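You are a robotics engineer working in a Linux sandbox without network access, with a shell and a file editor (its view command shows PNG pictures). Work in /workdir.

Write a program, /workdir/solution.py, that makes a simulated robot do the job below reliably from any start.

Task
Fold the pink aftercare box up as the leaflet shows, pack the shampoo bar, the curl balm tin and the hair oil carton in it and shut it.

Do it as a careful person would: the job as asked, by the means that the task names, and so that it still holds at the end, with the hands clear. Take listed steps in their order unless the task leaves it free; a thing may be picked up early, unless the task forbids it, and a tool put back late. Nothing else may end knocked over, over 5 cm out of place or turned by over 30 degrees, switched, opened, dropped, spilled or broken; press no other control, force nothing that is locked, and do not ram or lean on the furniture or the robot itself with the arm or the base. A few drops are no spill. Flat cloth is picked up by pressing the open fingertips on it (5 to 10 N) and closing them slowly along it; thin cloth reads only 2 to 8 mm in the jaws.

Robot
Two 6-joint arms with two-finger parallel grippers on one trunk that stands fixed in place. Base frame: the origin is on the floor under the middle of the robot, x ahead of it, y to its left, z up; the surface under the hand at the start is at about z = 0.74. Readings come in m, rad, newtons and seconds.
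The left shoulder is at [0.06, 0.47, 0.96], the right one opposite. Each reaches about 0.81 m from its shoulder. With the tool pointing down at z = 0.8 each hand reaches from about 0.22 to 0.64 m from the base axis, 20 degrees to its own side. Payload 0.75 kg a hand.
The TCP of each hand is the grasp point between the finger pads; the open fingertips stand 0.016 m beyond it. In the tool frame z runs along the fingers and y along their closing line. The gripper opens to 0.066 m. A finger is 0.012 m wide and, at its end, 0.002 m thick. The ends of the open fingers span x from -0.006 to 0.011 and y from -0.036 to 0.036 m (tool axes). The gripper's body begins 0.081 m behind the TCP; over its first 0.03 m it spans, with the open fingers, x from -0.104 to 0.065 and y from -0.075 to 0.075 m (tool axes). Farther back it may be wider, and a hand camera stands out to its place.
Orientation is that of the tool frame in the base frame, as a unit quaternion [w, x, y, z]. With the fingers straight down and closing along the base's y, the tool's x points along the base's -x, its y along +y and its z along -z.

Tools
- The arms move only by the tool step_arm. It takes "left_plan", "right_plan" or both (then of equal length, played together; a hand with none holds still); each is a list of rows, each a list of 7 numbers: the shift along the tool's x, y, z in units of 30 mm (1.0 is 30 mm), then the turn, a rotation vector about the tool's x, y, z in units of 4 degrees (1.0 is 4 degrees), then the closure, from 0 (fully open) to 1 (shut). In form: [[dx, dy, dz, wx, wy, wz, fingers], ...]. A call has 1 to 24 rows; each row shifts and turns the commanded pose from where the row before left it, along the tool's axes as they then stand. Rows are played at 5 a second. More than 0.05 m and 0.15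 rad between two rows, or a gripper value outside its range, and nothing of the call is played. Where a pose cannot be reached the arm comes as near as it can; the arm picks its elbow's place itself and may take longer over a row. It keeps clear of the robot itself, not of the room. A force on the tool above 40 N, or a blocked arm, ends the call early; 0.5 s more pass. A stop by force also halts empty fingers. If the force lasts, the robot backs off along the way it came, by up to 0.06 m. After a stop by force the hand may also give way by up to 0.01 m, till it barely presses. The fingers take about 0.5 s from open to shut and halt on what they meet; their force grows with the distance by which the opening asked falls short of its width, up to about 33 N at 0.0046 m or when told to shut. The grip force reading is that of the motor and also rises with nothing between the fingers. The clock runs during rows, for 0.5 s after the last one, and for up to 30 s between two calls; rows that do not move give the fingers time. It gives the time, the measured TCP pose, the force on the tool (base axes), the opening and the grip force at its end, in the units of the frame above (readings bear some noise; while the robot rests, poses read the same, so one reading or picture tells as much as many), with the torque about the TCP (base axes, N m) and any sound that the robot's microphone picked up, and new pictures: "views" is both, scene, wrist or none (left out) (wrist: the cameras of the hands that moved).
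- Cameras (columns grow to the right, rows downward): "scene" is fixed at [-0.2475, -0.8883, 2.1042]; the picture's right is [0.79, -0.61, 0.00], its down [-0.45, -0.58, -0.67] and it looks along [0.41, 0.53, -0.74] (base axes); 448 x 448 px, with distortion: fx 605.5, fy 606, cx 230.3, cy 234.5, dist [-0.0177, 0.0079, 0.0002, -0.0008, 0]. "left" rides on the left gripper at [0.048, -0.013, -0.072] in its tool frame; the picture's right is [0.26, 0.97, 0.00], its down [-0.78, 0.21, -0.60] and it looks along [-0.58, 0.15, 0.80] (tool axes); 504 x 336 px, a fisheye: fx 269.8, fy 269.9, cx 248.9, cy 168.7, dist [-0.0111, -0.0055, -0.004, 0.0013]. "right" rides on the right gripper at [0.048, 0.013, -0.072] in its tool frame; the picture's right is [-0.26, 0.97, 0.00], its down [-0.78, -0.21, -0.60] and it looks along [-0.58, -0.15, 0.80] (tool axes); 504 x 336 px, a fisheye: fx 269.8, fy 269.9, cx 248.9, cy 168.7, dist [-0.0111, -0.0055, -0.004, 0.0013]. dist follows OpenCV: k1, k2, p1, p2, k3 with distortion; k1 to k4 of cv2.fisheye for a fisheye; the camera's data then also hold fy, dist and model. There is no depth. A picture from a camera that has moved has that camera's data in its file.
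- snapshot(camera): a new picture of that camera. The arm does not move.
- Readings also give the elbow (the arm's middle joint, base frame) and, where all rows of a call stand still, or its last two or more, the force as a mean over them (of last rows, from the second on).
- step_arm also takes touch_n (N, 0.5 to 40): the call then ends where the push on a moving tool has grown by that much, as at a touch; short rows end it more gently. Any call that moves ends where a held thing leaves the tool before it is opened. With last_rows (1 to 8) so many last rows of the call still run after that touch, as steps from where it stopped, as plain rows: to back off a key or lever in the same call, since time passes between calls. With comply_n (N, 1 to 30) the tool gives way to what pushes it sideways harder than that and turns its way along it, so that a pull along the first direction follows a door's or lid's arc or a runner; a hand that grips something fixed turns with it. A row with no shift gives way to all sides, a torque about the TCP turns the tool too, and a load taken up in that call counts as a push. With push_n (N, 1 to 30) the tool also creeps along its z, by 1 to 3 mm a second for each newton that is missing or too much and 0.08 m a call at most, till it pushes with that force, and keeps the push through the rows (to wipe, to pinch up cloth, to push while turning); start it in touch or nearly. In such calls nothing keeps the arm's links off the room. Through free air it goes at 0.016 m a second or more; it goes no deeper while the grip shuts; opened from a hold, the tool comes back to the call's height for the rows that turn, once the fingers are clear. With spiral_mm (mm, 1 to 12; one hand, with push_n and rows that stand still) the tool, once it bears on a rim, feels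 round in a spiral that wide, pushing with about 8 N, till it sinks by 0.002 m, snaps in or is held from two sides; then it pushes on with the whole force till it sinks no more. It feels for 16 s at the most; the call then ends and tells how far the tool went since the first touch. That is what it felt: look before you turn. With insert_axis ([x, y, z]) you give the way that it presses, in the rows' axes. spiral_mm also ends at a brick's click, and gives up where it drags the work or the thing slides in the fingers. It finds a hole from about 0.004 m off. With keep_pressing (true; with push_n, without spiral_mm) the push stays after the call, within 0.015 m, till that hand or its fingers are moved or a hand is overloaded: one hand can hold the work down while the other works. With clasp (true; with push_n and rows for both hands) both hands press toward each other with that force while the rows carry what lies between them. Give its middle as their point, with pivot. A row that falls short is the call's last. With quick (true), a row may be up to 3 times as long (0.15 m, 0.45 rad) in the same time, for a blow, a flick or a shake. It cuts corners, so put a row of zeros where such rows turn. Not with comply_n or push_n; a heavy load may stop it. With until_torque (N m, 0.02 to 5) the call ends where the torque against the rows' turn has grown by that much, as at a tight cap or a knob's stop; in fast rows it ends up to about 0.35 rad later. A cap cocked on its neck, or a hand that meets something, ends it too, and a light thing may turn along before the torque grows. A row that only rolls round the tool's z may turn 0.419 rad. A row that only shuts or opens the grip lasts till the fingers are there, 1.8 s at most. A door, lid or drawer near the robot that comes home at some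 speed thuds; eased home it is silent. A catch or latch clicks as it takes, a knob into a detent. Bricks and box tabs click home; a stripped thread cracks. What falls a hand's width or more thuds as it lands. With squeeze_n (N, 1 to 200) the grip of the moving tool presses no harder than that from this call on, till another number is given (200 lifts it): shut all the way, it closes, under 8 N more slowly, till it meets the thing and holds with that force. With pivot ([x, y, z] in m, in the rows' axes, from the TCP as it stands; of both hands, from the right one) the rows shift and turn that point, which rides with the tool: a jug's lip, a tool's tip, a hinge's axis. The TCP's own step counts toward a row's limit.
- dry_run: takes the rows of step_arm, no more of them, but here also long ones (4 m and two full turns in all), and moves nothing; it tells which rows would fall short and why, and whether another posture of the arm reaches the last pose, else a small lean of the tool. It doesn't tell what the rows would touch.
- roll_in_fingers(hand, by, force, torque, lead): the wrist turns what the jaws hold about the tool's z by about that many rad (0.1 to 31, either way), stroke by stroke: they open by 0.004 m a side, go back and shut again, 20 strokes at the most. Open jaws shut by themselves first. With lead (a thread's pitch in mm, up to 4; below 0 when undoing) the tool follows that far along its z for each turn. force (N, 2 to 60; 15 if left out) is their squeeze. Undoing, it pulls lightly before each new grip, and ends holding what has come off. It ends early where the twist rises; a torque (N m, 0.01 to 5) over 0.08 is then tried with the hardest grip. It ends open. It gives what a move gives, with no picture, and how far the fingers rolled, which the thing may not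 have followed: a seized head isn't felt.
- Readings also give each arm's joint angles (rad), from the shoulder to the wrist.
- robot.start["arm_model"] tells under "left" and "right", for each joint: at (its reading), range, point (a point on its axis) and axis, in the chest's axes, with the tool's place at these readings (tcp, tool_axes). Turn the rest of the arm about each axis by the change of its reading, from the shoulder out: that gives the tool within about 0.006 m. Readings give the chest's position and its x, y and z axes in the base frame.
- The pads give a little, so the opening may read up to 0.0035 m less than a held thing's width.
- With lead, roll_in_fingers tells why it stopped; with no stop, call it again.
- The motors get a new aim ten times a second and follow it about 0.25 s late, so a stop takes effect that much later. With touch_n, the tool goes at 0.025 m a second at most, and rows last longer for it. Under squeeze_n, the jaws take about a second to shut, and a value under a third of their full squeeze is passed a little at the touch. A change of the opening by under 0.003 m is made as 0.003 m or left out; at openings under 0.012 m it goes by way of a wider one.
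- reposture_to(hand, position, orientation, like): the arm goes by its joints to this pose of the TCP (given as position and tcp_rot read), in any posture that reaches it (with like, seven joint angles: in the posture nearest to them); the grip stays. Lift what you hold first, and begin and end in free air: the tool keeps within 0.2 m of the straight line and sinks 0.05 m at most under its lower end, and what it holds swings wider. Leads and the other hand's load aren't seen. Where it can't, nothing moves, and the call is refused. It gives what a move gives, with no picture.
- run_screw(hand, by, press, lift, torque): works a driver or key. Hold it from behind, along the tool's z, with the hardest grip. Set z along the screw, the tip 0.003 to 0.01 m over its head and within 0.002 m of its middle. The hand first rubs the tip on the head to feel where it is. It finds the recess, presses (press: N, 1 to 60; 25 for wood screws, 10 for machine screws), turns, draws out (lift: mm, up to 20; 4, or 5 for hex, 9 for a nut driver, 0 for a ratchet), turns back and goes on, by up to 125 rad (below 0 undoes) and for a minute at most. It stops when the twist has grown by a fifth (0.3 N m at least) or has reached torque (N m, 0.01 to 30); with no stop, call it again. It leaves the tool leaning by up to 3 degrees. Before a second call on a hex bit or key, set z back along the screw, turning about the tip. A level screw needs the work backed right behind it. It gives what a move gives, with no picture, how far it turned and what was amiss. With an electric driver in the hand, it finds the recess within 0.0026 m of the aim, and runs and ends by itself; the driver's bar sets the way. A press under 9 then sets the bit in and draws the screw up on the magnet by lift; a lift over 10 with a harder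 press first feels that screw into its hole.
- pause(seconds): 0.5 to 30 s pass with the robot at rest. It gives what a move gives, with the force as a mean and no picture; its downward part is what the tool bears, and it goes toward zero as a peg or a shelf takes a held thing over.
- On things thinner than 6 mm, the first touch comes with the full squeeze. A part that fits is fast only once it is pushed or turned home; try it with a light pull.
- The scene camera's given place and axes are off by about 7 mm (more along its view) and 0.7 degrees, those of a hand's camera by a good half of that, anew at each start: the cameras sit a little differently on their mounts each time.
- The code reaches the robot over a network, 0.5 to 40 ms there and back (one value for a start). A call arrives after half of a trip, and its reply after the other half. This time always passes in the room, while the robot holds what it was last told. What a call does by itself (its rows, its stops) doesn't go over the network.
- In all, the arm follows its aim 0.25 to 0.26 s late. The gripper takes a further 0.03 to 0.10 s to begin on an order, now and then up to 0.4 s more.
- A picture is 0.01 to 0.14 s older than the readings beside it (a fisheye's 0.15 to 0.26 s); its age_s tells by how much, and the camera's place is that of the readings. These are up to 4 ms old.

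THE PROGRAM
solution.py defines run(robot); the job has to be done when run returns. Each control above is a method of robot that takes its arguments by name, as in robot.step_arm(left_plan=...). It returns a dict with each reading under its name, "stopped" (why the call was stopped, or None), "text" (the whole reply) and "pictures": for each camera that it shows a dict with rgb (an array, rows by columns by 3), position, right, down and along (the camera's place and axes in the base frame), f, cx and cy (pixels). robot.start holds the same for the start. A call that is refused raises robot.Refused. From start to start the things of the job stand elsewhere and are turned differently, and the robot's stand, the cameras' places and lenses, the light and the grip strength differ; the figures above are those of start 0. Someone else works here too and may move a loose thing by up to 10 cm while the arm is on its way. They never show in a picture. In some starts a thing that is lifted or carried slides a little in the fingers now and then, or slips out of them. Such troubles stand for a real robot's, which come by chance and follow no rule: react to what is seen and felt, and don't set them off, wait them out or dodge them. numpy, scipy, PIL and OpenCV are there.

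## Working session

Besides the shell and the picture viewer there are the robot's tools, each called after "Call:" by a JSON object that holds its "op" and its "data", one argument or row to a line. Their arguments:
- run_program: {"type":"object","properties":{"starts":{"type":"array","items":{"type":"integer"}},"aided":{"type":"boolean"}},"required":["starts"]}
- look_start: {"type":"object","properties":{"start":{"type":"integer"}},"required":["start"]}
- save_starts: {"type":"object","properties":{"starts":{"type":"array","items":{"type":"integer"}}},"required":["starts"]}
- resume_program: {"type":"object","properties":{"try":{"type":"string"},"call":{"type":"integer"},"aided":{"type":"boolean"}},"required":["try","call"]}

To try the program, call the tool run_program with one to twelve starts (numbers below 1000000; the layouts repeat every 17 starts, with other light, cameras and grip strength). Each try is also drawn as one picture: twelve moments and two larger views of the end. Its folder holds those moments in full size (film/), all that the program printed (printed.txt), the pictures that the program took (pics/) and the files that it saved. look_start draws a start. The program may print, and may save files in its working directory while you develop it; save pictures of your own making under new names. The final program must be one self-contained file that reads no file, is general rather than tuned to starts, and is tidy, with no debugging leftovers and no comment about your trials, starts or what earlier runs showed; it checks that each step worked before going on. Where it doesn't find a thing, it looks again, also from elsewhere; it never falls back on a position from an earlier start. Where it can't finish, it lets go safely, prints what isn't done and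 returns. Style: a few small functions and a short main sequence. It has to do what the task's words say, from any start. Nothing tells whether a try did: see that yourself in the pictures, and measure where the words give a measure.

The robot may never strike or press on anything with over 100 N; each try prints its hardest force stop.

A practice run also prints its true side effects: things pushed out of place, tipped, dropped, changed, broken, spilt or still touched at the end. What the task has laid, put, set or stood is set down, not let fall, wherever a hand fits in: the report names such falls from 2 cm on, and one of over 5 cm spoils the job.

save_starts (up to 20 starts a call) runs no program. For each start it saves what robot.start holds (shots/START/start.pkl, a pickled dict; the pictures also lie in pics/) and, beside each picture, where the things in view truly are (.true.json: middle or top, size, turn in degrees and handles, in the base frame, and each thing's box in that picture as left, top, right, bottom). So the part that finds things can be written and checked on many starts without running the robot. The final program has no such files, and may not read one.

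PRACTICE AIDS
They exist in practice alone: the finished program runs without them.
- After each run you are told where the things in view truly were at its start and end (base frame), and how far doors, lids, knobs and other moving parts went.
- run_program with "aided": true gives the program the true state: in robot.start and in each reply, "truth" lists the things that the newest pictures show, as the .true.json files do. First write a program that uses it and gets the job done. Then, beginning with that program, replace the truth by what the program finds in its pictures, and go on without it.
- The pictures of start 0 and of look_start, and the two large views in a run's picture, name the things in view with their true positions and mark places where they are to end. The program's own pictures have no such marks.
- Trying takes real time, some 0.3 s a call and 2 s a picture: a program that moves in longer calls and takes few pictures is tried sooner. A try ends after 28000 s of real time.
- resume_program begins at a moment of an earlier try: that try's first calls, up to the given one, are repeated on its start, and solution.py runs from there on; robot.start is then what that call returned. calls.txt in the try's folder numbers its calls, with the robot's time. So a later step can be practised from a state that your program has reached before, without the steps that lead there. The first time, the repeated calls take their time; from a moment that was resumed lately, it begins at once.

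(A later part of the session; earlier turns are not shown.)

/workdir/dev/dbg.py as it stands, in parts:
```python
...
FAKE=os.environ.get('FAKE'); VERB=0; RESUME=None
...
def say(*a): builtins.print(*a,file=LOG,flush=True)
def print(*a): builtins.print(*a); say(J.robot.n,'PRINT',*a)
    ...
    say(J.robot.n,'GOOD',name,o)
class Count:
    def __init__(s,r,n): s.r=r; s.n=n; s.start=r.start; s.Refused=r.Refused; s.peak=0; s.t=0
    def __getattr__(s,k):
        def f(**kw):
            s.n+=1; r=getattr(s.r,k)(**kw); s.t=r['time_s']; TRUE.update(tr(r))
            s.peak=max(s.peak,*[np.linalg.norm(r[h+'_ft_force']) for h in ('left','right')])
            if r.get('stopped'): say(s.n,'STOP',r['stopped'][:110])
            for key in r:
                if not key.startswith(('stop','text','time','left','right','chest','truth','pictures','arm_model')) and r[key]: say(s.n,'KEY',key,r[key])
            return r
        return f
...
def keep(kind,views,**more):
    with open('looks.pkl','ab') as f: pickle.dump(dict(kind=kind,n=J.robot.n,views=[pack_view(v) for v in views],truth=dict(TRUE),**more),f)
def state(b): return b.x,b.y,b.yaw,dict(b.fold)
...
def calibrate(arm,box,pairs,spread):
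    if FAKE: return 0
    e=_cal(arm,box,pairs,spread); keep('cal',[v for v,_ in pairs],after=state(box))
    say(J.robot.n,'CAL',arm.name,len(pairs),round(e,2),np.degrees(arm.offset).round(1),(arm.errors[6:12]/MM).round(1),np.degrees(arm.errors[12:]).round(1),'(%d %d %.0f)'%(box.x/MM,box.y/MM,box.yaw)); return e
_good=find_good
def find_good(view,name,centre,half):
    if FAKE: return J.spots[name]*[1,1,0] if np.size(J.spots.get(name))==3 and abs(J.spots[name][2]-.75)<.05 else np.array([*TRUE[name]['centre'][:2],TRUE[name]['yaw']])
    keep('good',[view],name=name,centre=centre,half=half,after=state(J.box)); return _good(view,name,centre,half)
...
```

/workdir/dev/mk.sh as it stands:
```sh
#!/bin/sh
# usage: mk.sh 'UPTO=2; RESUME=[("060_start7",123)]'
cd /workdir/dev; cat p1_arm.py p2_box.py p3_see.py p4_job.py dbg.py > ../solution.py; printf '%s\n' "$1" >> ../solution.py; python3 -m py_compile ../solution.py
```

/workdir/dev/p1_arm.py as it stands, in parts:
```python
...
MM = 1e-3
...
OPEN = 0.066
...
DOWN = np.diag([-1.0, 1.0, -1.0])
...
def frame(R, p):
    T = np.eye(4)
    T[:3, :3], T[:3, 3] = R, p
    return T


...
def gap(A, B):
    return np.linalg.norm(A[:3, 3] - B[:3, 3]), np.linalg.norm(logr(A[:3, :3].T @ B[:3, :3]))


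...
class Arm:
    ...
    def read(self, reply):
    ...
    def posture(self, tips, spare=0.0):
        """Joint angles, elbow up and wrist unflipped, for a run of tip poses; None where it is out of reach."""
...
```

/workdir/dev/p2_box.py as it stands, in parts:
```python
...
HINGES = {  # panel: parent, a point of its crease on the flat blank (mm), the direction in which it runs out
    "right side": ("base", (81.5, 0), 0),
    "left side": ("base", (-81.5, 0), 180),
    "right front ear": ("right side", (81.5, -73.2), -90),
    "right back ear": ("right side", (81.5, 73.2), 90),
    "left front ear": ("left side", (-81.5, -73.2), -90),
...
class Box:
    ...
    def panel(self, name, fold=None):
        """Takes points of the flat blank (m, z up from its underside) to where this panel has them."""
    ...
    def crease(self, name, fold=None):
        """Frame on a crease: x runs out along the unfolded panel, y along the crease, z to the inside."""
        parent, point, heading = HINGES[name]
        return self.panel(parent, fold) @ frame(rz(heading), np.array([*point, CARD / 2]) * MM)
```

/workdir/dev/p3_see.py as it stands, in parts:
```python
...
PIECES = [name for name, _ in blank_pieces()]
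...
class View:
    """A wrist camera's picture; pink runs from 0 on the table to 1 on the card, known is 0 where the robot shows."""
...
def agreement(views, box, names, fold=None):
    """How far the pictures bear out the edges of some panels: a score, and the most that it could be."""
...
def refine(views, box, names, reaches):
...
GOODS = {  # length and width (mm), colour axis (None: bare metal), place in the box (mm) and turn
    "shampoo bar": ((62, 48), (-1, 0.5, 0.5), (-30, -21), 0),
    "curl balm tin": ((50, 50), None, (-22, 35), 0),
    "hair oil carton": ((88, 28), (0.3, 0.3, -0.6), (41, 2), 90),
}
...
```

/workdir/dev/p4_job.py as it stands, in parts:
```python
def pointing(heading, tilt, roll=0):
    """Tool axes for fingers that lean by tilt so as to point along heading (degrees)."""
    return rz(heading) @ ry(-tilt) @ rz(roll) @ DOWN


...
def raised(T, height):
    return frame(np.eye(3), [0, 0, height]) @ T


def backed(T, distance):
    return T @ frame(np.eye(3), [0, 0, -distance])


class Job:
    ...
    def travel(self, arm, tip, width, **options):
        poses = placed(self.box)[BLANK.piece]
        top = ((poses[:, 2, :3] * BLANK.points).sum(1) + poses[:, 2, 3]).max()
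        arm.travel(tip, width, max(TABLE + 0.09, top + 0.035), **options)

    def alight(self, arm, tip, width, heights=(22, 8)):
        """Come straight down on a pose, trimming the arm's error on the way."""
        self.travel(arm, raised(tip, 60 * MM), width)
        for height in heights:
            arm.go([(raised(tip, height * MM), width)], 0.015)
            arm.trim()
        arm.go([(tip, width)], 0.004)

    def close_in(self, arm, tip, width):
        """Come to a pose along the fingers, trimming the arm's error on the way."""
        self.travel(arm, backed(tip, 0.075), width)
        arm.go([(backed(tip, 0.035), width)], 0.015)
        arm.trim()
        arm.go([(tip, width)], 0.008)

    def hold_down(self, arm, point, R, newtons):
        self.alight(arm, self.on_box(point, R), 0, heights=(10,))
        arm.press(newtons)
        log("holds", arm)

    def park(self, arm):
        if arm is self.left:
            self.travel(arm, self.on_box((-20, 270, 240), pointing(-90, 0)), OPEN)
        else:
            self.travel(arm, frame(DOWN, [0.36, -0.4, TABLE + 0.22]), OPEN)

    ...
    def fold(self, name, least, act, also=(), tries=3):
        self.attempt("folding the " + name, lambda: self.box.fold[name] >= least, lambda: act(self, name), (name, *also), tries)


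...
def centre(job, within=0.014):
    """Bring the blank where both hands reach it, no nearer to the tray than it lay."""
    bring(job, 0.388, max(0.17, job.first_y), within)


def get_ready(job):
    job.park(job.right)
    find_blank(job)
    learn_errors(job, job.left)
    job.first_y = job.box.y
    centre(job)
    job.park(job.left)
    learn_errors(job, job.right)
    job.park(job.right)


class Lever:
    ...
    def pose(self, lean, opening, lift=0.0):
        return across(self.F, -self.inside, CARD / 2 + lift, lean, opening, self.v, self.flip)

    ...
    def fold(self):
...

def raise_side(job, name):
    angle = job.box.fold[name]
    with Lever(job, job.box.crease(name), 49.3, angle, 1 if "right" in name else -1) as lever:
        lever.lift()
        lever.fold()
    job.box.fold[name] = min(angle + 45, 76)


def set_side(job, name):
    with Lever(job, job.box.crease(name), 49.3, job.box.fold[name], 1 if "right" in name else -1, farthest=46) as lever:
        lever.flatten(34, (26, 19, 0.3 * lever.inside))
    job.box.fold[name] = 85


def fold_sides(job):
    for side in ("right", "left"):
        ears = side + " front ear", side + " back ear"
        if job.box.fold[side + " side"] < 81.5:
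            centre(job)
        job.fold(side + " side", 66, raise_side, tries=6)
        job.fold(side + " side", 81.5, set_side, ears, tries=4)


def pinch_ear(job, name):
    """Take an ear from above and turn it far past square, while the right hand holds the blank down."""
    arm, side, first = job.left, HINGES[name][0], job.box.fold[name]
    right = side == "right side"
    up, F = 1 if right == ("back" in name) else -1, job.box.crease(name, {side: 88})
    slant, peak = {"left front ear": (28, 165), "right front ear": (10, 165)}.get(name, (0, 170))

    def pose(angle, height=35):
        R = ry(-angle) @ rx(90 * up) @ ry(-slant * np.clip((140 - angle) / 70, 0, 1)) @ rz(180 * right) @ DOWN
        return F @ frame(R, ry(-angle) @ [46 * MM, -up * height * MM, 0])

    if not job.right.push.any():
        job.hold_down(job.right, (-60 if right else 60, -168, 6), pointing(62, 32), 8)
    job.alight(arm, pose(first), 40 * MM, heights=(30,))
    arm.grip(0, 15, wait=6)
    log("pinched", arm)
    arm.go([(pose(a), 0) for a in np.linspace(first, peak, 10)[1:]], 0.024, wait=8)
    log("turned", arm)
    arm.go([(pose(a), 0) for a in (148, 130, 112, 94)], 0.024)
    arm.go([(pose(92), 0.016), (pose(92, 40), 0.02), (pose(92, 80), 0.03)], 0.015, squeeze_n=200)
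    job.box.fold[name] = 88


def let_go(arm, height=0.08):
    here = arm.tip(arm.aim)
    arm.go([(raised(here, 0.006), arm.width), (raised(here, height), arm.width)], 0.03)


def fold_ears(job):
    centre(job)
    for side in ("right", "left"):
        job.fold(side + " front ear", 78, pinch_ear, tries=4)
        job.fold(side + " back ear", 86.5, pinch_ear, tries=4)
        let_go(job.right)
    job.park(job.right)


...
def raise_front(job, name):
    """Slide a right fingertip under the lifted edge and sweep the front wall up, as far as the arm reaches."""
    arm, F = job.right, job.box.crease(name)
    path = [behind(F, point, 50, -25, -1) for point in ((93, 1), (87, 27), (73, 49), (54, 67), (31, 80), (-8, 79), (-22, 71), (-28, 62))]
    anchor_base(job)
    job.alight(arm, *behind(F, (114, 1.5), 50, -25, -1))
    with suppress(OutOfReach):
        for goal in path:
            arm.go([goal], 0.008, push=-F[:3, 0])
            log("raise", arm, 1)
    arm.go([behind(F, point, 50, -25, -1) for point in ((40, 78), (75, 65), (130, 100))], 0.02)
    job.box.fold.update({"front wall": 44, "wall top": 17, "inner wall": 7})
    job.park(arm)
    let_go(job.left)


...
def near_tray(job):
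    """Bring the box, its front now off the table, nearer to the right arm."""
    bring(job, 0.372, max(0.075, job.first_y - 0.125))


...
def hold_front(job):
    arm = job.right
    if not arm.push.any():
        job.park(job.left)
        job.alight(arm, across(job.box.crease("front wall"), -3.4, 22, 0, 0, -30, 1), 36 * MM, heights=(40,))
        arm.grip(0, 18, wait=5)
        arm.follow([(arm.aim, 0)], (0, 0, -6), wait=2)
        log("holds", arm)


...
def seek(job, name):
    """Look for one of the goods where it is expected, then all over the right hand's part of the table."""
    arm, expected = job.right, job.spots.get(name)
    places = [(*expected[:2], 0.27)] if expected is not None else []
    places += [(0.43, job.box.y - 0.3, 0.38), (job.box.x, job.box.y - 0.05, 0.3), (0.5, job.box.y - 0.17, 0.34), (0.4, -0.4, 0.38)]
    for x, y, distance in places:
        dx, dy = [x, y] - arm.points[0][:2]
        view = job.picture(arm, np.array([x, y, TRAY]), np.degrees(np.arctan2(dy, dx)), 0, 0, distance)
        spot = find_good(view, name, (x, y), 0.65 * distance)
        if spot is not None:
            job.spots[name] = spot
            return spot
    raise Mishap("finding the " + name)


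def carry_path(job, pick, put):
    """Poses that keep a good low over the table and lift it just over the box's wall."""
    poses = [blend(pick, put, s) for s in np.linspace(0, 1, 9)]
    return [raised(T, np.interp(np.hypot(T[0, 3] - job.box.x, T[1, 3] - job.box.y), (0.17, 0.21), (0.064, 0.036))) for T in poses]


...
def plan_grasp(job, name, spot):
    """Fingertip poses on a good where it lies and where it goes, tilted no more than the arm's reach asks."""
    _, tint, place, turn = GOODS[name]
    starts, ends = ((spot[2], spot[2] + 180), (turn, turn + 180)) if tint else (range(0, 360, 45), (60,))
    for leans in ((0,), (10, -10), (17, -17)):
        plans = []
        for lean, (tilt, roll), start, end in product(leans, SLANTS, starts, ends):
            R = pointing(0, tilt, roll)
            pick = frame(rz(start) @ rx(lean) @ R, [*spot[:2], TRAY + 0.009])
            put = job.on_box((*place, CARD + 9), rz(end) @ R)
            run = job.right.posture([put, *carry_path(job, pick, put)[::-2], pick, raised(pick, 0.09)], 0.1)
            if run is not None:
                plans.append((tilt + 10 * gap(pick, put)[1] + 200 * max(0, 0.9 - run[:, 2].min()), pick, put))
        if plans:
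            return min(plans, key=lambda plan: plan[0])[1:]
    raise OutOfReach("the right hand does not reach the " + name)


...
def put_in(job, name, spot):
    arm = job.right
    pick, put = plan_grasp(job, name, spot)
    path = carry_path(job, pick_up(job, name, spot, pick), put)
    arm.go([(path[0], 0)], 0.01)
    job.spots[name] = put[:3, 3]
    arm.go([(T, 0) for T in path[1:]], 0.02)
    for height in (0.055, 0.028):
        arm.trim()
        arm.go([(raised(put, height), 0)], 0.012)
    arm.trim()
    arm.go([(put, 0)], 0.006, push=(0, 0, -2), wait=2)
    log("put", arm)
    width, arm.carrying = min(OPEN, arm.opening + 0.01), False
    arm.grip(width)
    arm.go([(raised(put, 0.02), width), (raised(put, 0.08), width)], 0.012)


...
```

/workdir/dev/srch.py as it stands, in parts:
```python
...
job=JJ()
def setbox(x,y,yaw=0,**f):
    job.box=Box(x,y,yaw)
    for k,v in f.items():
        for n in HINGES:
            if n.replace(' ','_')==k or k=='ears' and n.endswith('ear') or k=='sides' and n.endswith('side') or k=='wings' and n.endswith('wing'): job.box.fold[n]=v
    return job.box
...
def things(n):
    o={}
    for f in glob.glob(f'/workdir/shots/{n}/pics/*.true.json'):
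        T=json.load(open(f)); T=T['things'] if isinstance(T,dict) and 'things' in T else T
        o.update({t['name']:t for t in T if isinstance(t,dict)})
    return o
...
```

```bash
cd /workdir/dev && python3 - <<'E'
s=open('p4_job.py').read()
s=s.replace('''    def alight(self, arm, tip, width, heights=(22, 8)):
        """Come straight down on a pose, trimming the arm's error on the way."""
        self.travel(arm, raised(tip, 60 * MM), width)
''','''    def hover(self, arm, tip, width):
        """Go to a pose near the box and see that the box is still where it was."""
        self.travel(arm, tip, width, wait=2, views="wrist")
        log_glance(View(arm, (self.box.x, self.box.y)))

    def alight(self, arm, tip, width, heights=(22, 8)):
        """Come straight down on a pose, trimming the arm's error on the way."""
        self.hover(arm, raised(tip, 60 * MM), width)
''')
s=s.replace("self.travel(arm, backed(tip, 0.075), width)","self.hover(arm, backed(tip, 0.075), width)")
s=s.replace('''def raise_side(job, name):
    angle = job.box.fold[name]
''','''def raise_side(job, name):
    angle = job.box.fold[name]
    centre(job, 0.014 if angle < 12 else 0.04)
''')
s=s.replace('''def set_side(job, name):
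''','''def set_side(job, name):
    centre(job, 0.04)
''')
s=s.replace('''        if job.box.fold[side + " side"] < 81.5:
            centre(job)
''','')
s=s.replace('''    if not job.right.push.any():
        job.hold_down(job.right, (-60 if right''','''    if not job.right.push.any():
        centre(job)
        job.hold_down(job.right, (-60 if right''')
s=s.replace('''def fold_ears(job):
    centre(job)
''','''def fold_ears(job):
''')
s=s.replace('''    arm, F = job.right, job.box.crease(name)
    path = [behind''','''    centre(job, 0.025)
    arm, F = job.right, job.box.crease(name)
    path = [behind''')
s=s.replace('''    if not arm.push.any():
        job.park(job.left)
''','''    if not arm.push.any():
        near_tray(job)
        job.park(job.left)
''')
s=s.replace('''    arm, side, first = job.left, HINGES[name][0], job.box.fold[name]
    right = side == "right side"
    up, F''','''    arm, side, first = job.left, HINGES[name][0], job.box.fold[name]
    right = side == "right side"
    if not job.right.push.any():
        job.park(job.right)
        centre(job)
        job.park(arm)
        job.hold_down(job.right, (-60 if right else 60, -168, 6), pointing(62, 32), 8)
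    up, F''')
old=s[s.index('''    if not job.right.push.any():
        centre(job)
        job.hold_down'''):s.index("    job.alight(arm, pose(first), 40 * MM, heights=(30,))")]
s=s.replace(old,'')
s=s.replace('''        job.park(job.right)
        centre(job)
        job.park(arm)
''','''        centre(job)
''')
s=s.replace('''        let_go(job.right)
    job.park(job.right)
''','''        let_go(job.right)
        job.park(job.right)
''')
s=s.replace("(job.box.x, job.box.y - 0.05, 0.3)","(job.box.x, job.box.y - 0.05, 0.3)")
s=s.replace("else (range(0, 360, 45), (60,))","else (range(0, 360, 45), (80,))")
s=s.replace("min(OPEN, arm.opening + 0.01), False","min(OPEN, arm.opening + 0.008), False")
s=s.replace('''        spot = find_good(view, name, (x, y), 0.65 * distance)
''','''        if abs(y - job.box.y) < 0.08:
            refine([view], job.box, [], (12, 6, 3))
            log_glance(view)
        spot = find_good(view, name, (x, y), 0.65 * distance)
''')
open('p4_job.py','w').write(s)
s=open('p3_see.py').read()
s=s.replace("(-30, -21), 0","(-30, -17), 0").replace("(-22, 35), 0","(-22, 39), 0")
open('p3_see.py','w').write(s)
d=open('dbg.py').read()
d=d.replace("class Count:",'''def log_glance(view):
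    if FAKE: return
    keep('glance',[view],after=state(J.box)); sc,most=agreement([view],J.box,PIECES); b=TRUE.get(''); o=''
    if b and J.gauge is not None: o='err %.0f %.0f %.1f'%tuple(np.array([(J.box.x-b['centre'][0])/MM,(J.box.y-b['centre'][1])/MM,J.box.yaw-b['yaw']])-J.gauge)
    say(' ',J.robot.n,view.arm.name[0],'glance %.2f of %d'%(sc/max(most,1),most),o)
class Count:''')
d=d.replace("if FAKE:\n    def pair_roughly","if FAKE:\n    def refine(*a): pass\n    def pair_roughly")
open('dbg.py','w').write(d)
E
sed -n '/^def pinch_ear/,/^def let_go/p' p4_job.py; ./mk.sh '' && for n in 0 3 9 10 14 16; do echo "$n: $(FAST=1 python3 fake.py $n 2>&1| tail -4 | tr '\n' '|')"; done
```

```text
def pinch_ear(job, name):
    """Take an ear from above and turn it far past square, while the right hand holds the blank down."""
    arm, side, first = job.left, HINGES[name][0], job.box.fold[name]
    right = side == "right side"
    if not job.right.push.any():
        centre(job)
        job.hold_down(job.right, (-60 if right else 60, -168, 6), pointing(62, 32), 8)
    up, F = 1 if right == ("back" in name) else -1, job.box.crease(name, {side: 88})
    slant, peak = {"left front ear": (28, 165), "right front ear": (10, 165)}.get(name, (0, 170))

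    def pose(angle, height=35):
        R = ry(-angle) @ rx(90 * up) @ ry(-slant * np.clip((140 - angle) / 70, 0, 1)) @ rz(180 * right) @ DOWN
        return F @ frame(R, ry(-angle) @ [46 * MM, -up * height * MM, 0])

    job.alight(arm, pose(first), 40 * MM, heights=(30,))
    arm.grip(0, 15, wait=6)
    log("pinched", arm)
    arm.go([(pose(a), 0) for a in np.linspace(first, peak, 10)[1:]], 0.024, wait=8)
    log("turned", arm)
    arm.go([(pose(a), 0) for a in (148, 130, 112, 94)], 0.024)
    arm.go([(pose(92), 0.016), (pose(92, 40), 0.02), (pose(92, 80), 0.03)], 0.015, squeeze_n=200)
    job.box.fold[name] = 88


def let_go(arm, height=0.08):
0: ok 575 calls 1012 s|
3: ok 576 calls 1013 s|
9: packing the shampoo bar - the right hand does not reach|packing the shampoo bar - the right hand does not reach|Not done: packing the shampoo bar|ok 518 calls 912 s|
10: call 495 right falls short by 0.006|call 495 right falls short by 0.006|ok 573 calls 1007 s|
14: ok 575 calls 1009 s|
16: ok 575 calls 1008 s|
```

```bash
cd /workdir/dev && cat > /tmp/t.py <<'E'
exec(open('/workdir/dev/srch.py').read())
job.right=RA; job.on_box=lambda p,R=DOWN: job.box.panel('base')@frame(R,np.array(p,float)*MM)
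for n in range(17):
    T=things(n); setbox(.372,max(.075,T['pink aftercare box']['centre'][1]-.125)); o=[]
    for name in GOODS:
        t=T[name]; pick,put=plan_grasp(job,name,np.array([*t['centre'][:2],t['yaw']]))
        path=carry_path(job,pick,put); r=RA.posture([pick]+path+[put],.05)
        o.append('%s tilt %d/%d head %d turn %d elbow %s'%(name[:4],np.degrees(np.arccos(-pick[2,2])),np.degrees(np.arccos(-put[2,2])),np.degrees(np.arctan2(put[1,2],put[0,2])),np.degrees(gap(pick,put)[1]),None if r is None else r[:,2].min().round(2)))
    print(n,*o,sep=' | ')
E
python3 /tmp/t.py
```

```text
0 | sham tilt 26/25 head 0 turn 77 elbow 0.95 | curl tilt 25/25 head 80 turn 10 elbow 0.94 | hair tilt 36/36 head 90 turn 20 elbow 1.08
1 | sham tilt 25/25 head 0 turn 64 elbow 0.96 | curl tilt 25/25 head 80 turn 10 elbow 0.94 | hair tilt 36/36 head 90 turn 19 elbow 1.08
2 | sham tilt 25/25 head 0 turn 97 elbow 0.95 | curl tilt 25/25 head 80 turn 10 elbow 0.94 | hair tilt 36/36 head 90 turn 1 elbow 1.08
3 | sham tilt 25/25 head 0 turn 55 elbow 0.96 | curl tilt 25/25 head 80 turn 10 elbow 0.94 | hair tilt 36/36 head 90 turn 26 elbow 1.08
4 | sham tilt 25/25 head 0 turn 13 elbow 0.96 | curl tilt 25/25 head 80 turn 10 elbow 0.94 | hair tilt 36/36 head 90 turn 96 elbow 1.08
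5 | sham tilt 25/25 head 0 turn 32 elbow 0.96 | curl tilt 25/25 head 80 turn 10 elbow 0.94 | hair tilt 25/25 head 90 turn 64 elbow 0.8
6 | sham tilt 25/25 head 0 turn 75 elbow 0.95 | curl tilt 25/25 head 80 turn 10 elbow 0.94 | hair tilt 36/36 head 90 turn 21 elbow 1.08
7 | sham tilt 25/25 head 0 turn 73 elbow 0.96 | curl tilt 25/25 head 80 turn 10 elbow 0.94 | hair tilt 36/36 head 90 turn 10 elbow 1.08
8 | sham tilt 25/25 head 0 turn 86 elbow 0.95 | curl tilt 25/25 head 80 turn 10 elbow 0.94 | hair tilt 36/36 head 90 turn 11 elbow 1.08
9 | sham tilt 25/25 head 0 turn 70 elbow 0.82 | curl tilt 36/36 head 80 turn 10 elbow 1.12 | hair tilt 39/36 head 90 turn 21 elbow 0.79
10 | sham tilt 26/25 head 0 turn 107 elbow 0.67 | curl tilt 36/36 head 80 turn 10 elbow 1.03 | hair tilt 36/36 head 90 turn 11 elbow 0.9
11 | sham tilt 26/25 head 0 turn 107 elbow 0.95 | curl tilt 25/25 head 80 turn 10 elbow 0.94 | hair tilt 36/36 head 90 turn 11 elbow 1.08
12 | sham tilt 25/25 head 0 turn 83 elbow 0.94 | curl tilt 25/25 head 80 turn 10 elbow 0.94 | hair tilt 36/36 head 90 turn 13 elbow 1.08
13 | sham tilt 25/25 head 0 turn 63 elbow 0.96 | curl tilt 25/25 head 80 turn 10 elbow 0.94 | hair tilt 36/36 head 90 turn 20 elbow 1.08
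14 | sham tilt 25/25 head 0 turn 17 elbow 0.96 | curl tilt 25/25 head 80 turn 10 elbow 0.94 | hair tilt 36/36 head 90 turn 65 elbow 1.08
15 | sham tilt 25/25 head 0 turn 13 elbow 0.96 | curl tilt 25/25 head 80 turn 10 elbow 0.94 | hair tilt 36/36 head 90 turn 70 elbow 1.08
16 | sham tilt 26/25 head 0 turn 93 elbow 0.84 | curl tilt 36/36 head 80 turn 10 elbow 1.13 | hair tilt 36/36 head 90 turn 3 elbow 1.0
```

```bash
cd /workdir/dev && sed -i 's/(-30, -17), 0/(-27, -24), 90/; s/(-22, 39), 0/(-22, 40), 0/' p3_see.py && python3 /tmp/t.py | cut -c1-50 && ./mk.sh '' && for n in 0 1 2 3 4 5 6 7 8 9 10 11 12 13 14 15 16; do echo "$n: $(FAST=1 python3 fake.py $n 2>&1| tail -4 | tr '\n' '|')"; done
```

```text
0 | sham tilt 14/14 head 90 turn 12 elbow 1.02 | c
1 | sham tilt 14/14 head 90 turn 26 elbow 1.02 | c
2 | sham tilt 14/14 head 90 turn 7 elbow 1.02 | cu
3 | sham tilt 14/14 head 90 turn 33 elbow 1.02 | c
4 | sham tilt 14/14 head 90 turn 77 elbow 1.02 | c
5 | sham tilt 14/14 head 90 turn 57 elbow 1.02 | c
6 | sham tilt 14/14 head 90 turn 14 elbow 1.02 | c
7 | sham tilt 14/14 head 90 turn 16 elbow 1.02 | c
8 | sham tilt 14/14 head 90 turn 3 elbow 1.02 | cu
9 | sham tilt 14/14 head 90 turn 20 elbow 0.91 | c
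10 | sham tilt 14/14 head 90 turn 18 elbow 0.86 | 
11 | sham tilt 14/14 head 90 turn 18 elbow 1.02 | 
12 | sham tilt 14/14 head 90 turn 6 elbow 1.02 | c
13 | sham tilt 14/14 head 90 turn 27 elbow 1.02 | 
14 | sham tilt 14/14 head 90 turn 73 elbow 1.02 | 
15 | sham tilt 14/14 head 90 turn 76 elbow 1.02 | 
16 | sham tilt 14/14 head 90 turn 3 elbow 0.93 | c
0: ok 575 calls 1011 s|
1: ok 575 calls 1012 s|
2: ok 575 calls 1007 s|
3: ok 576 calls 1014 s|
4: ok 576 calls 1011 s|
5: call 535 right falls short by 0.007|ok 575 calls 1010 s|
6: ok 575 calls 1010 s|
7: ok 575 calls 1012 s|
8: ok 575 calls 1009 s|
9: ok 575 calls 1007 s|
10: ok 573 calls 1004 s|
11: ok 575 calls 1007 s|
12: ok 575 calls 1006 s|
13: ok 575 calls 1009 s|
14: ok 575 calls 1010 s|
15: ok 575 calls 1010 s|
16: ok 575 calls 1006 s|
```

```bash
cd /workdir; ls; ls dev; wc -l dev/p*.py dev/dbg.py; cat dev/mk.sh; cat dev/lg
```

```text
__pycache__
dev
pics
runs
shots
solution.py
start0
bak
base0.py
bench.py
bundle.py
clear.py
curl.txt
dbg.py
errm.py
exp_base.py
fake.py
film.py
fing.py
fing2.py
flap.txt
flatfit.py
fric.py
fric2.py
fric3.py
fric4.py
fric5.py
fric6.py
fric7.py
kin.py
lg
ltag.txt
mk.sh
p1_arm.py
p2_box.py
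p3_see.py
p4_job.py
plot.py
rel.txt
run.txt
show.py
srch.py
top.py
u.py
v.py
  279 dev/p1_arm.py
   55 dev/p2_box.py
  313 dev/p3_see.py
  736 dev/p4_job.py
   14 dev/plot.py
   96 dev/dbg.py
 1493 total
#!/bin/sh
# usage: mk.sh 'UPTO=2; RESUME=[("060_start7",123)]'
cd /workdir/dev; cat p1_arm.py p2_box.py p3_see.py p4_job.py dbg.py > ../solution.py; printf '%s\n' "$1" >> ../solution.py; python3 -m py_compile ../solution.py
cat $(ls -d /workdir/runs/* | tail -1)/log.txt
```

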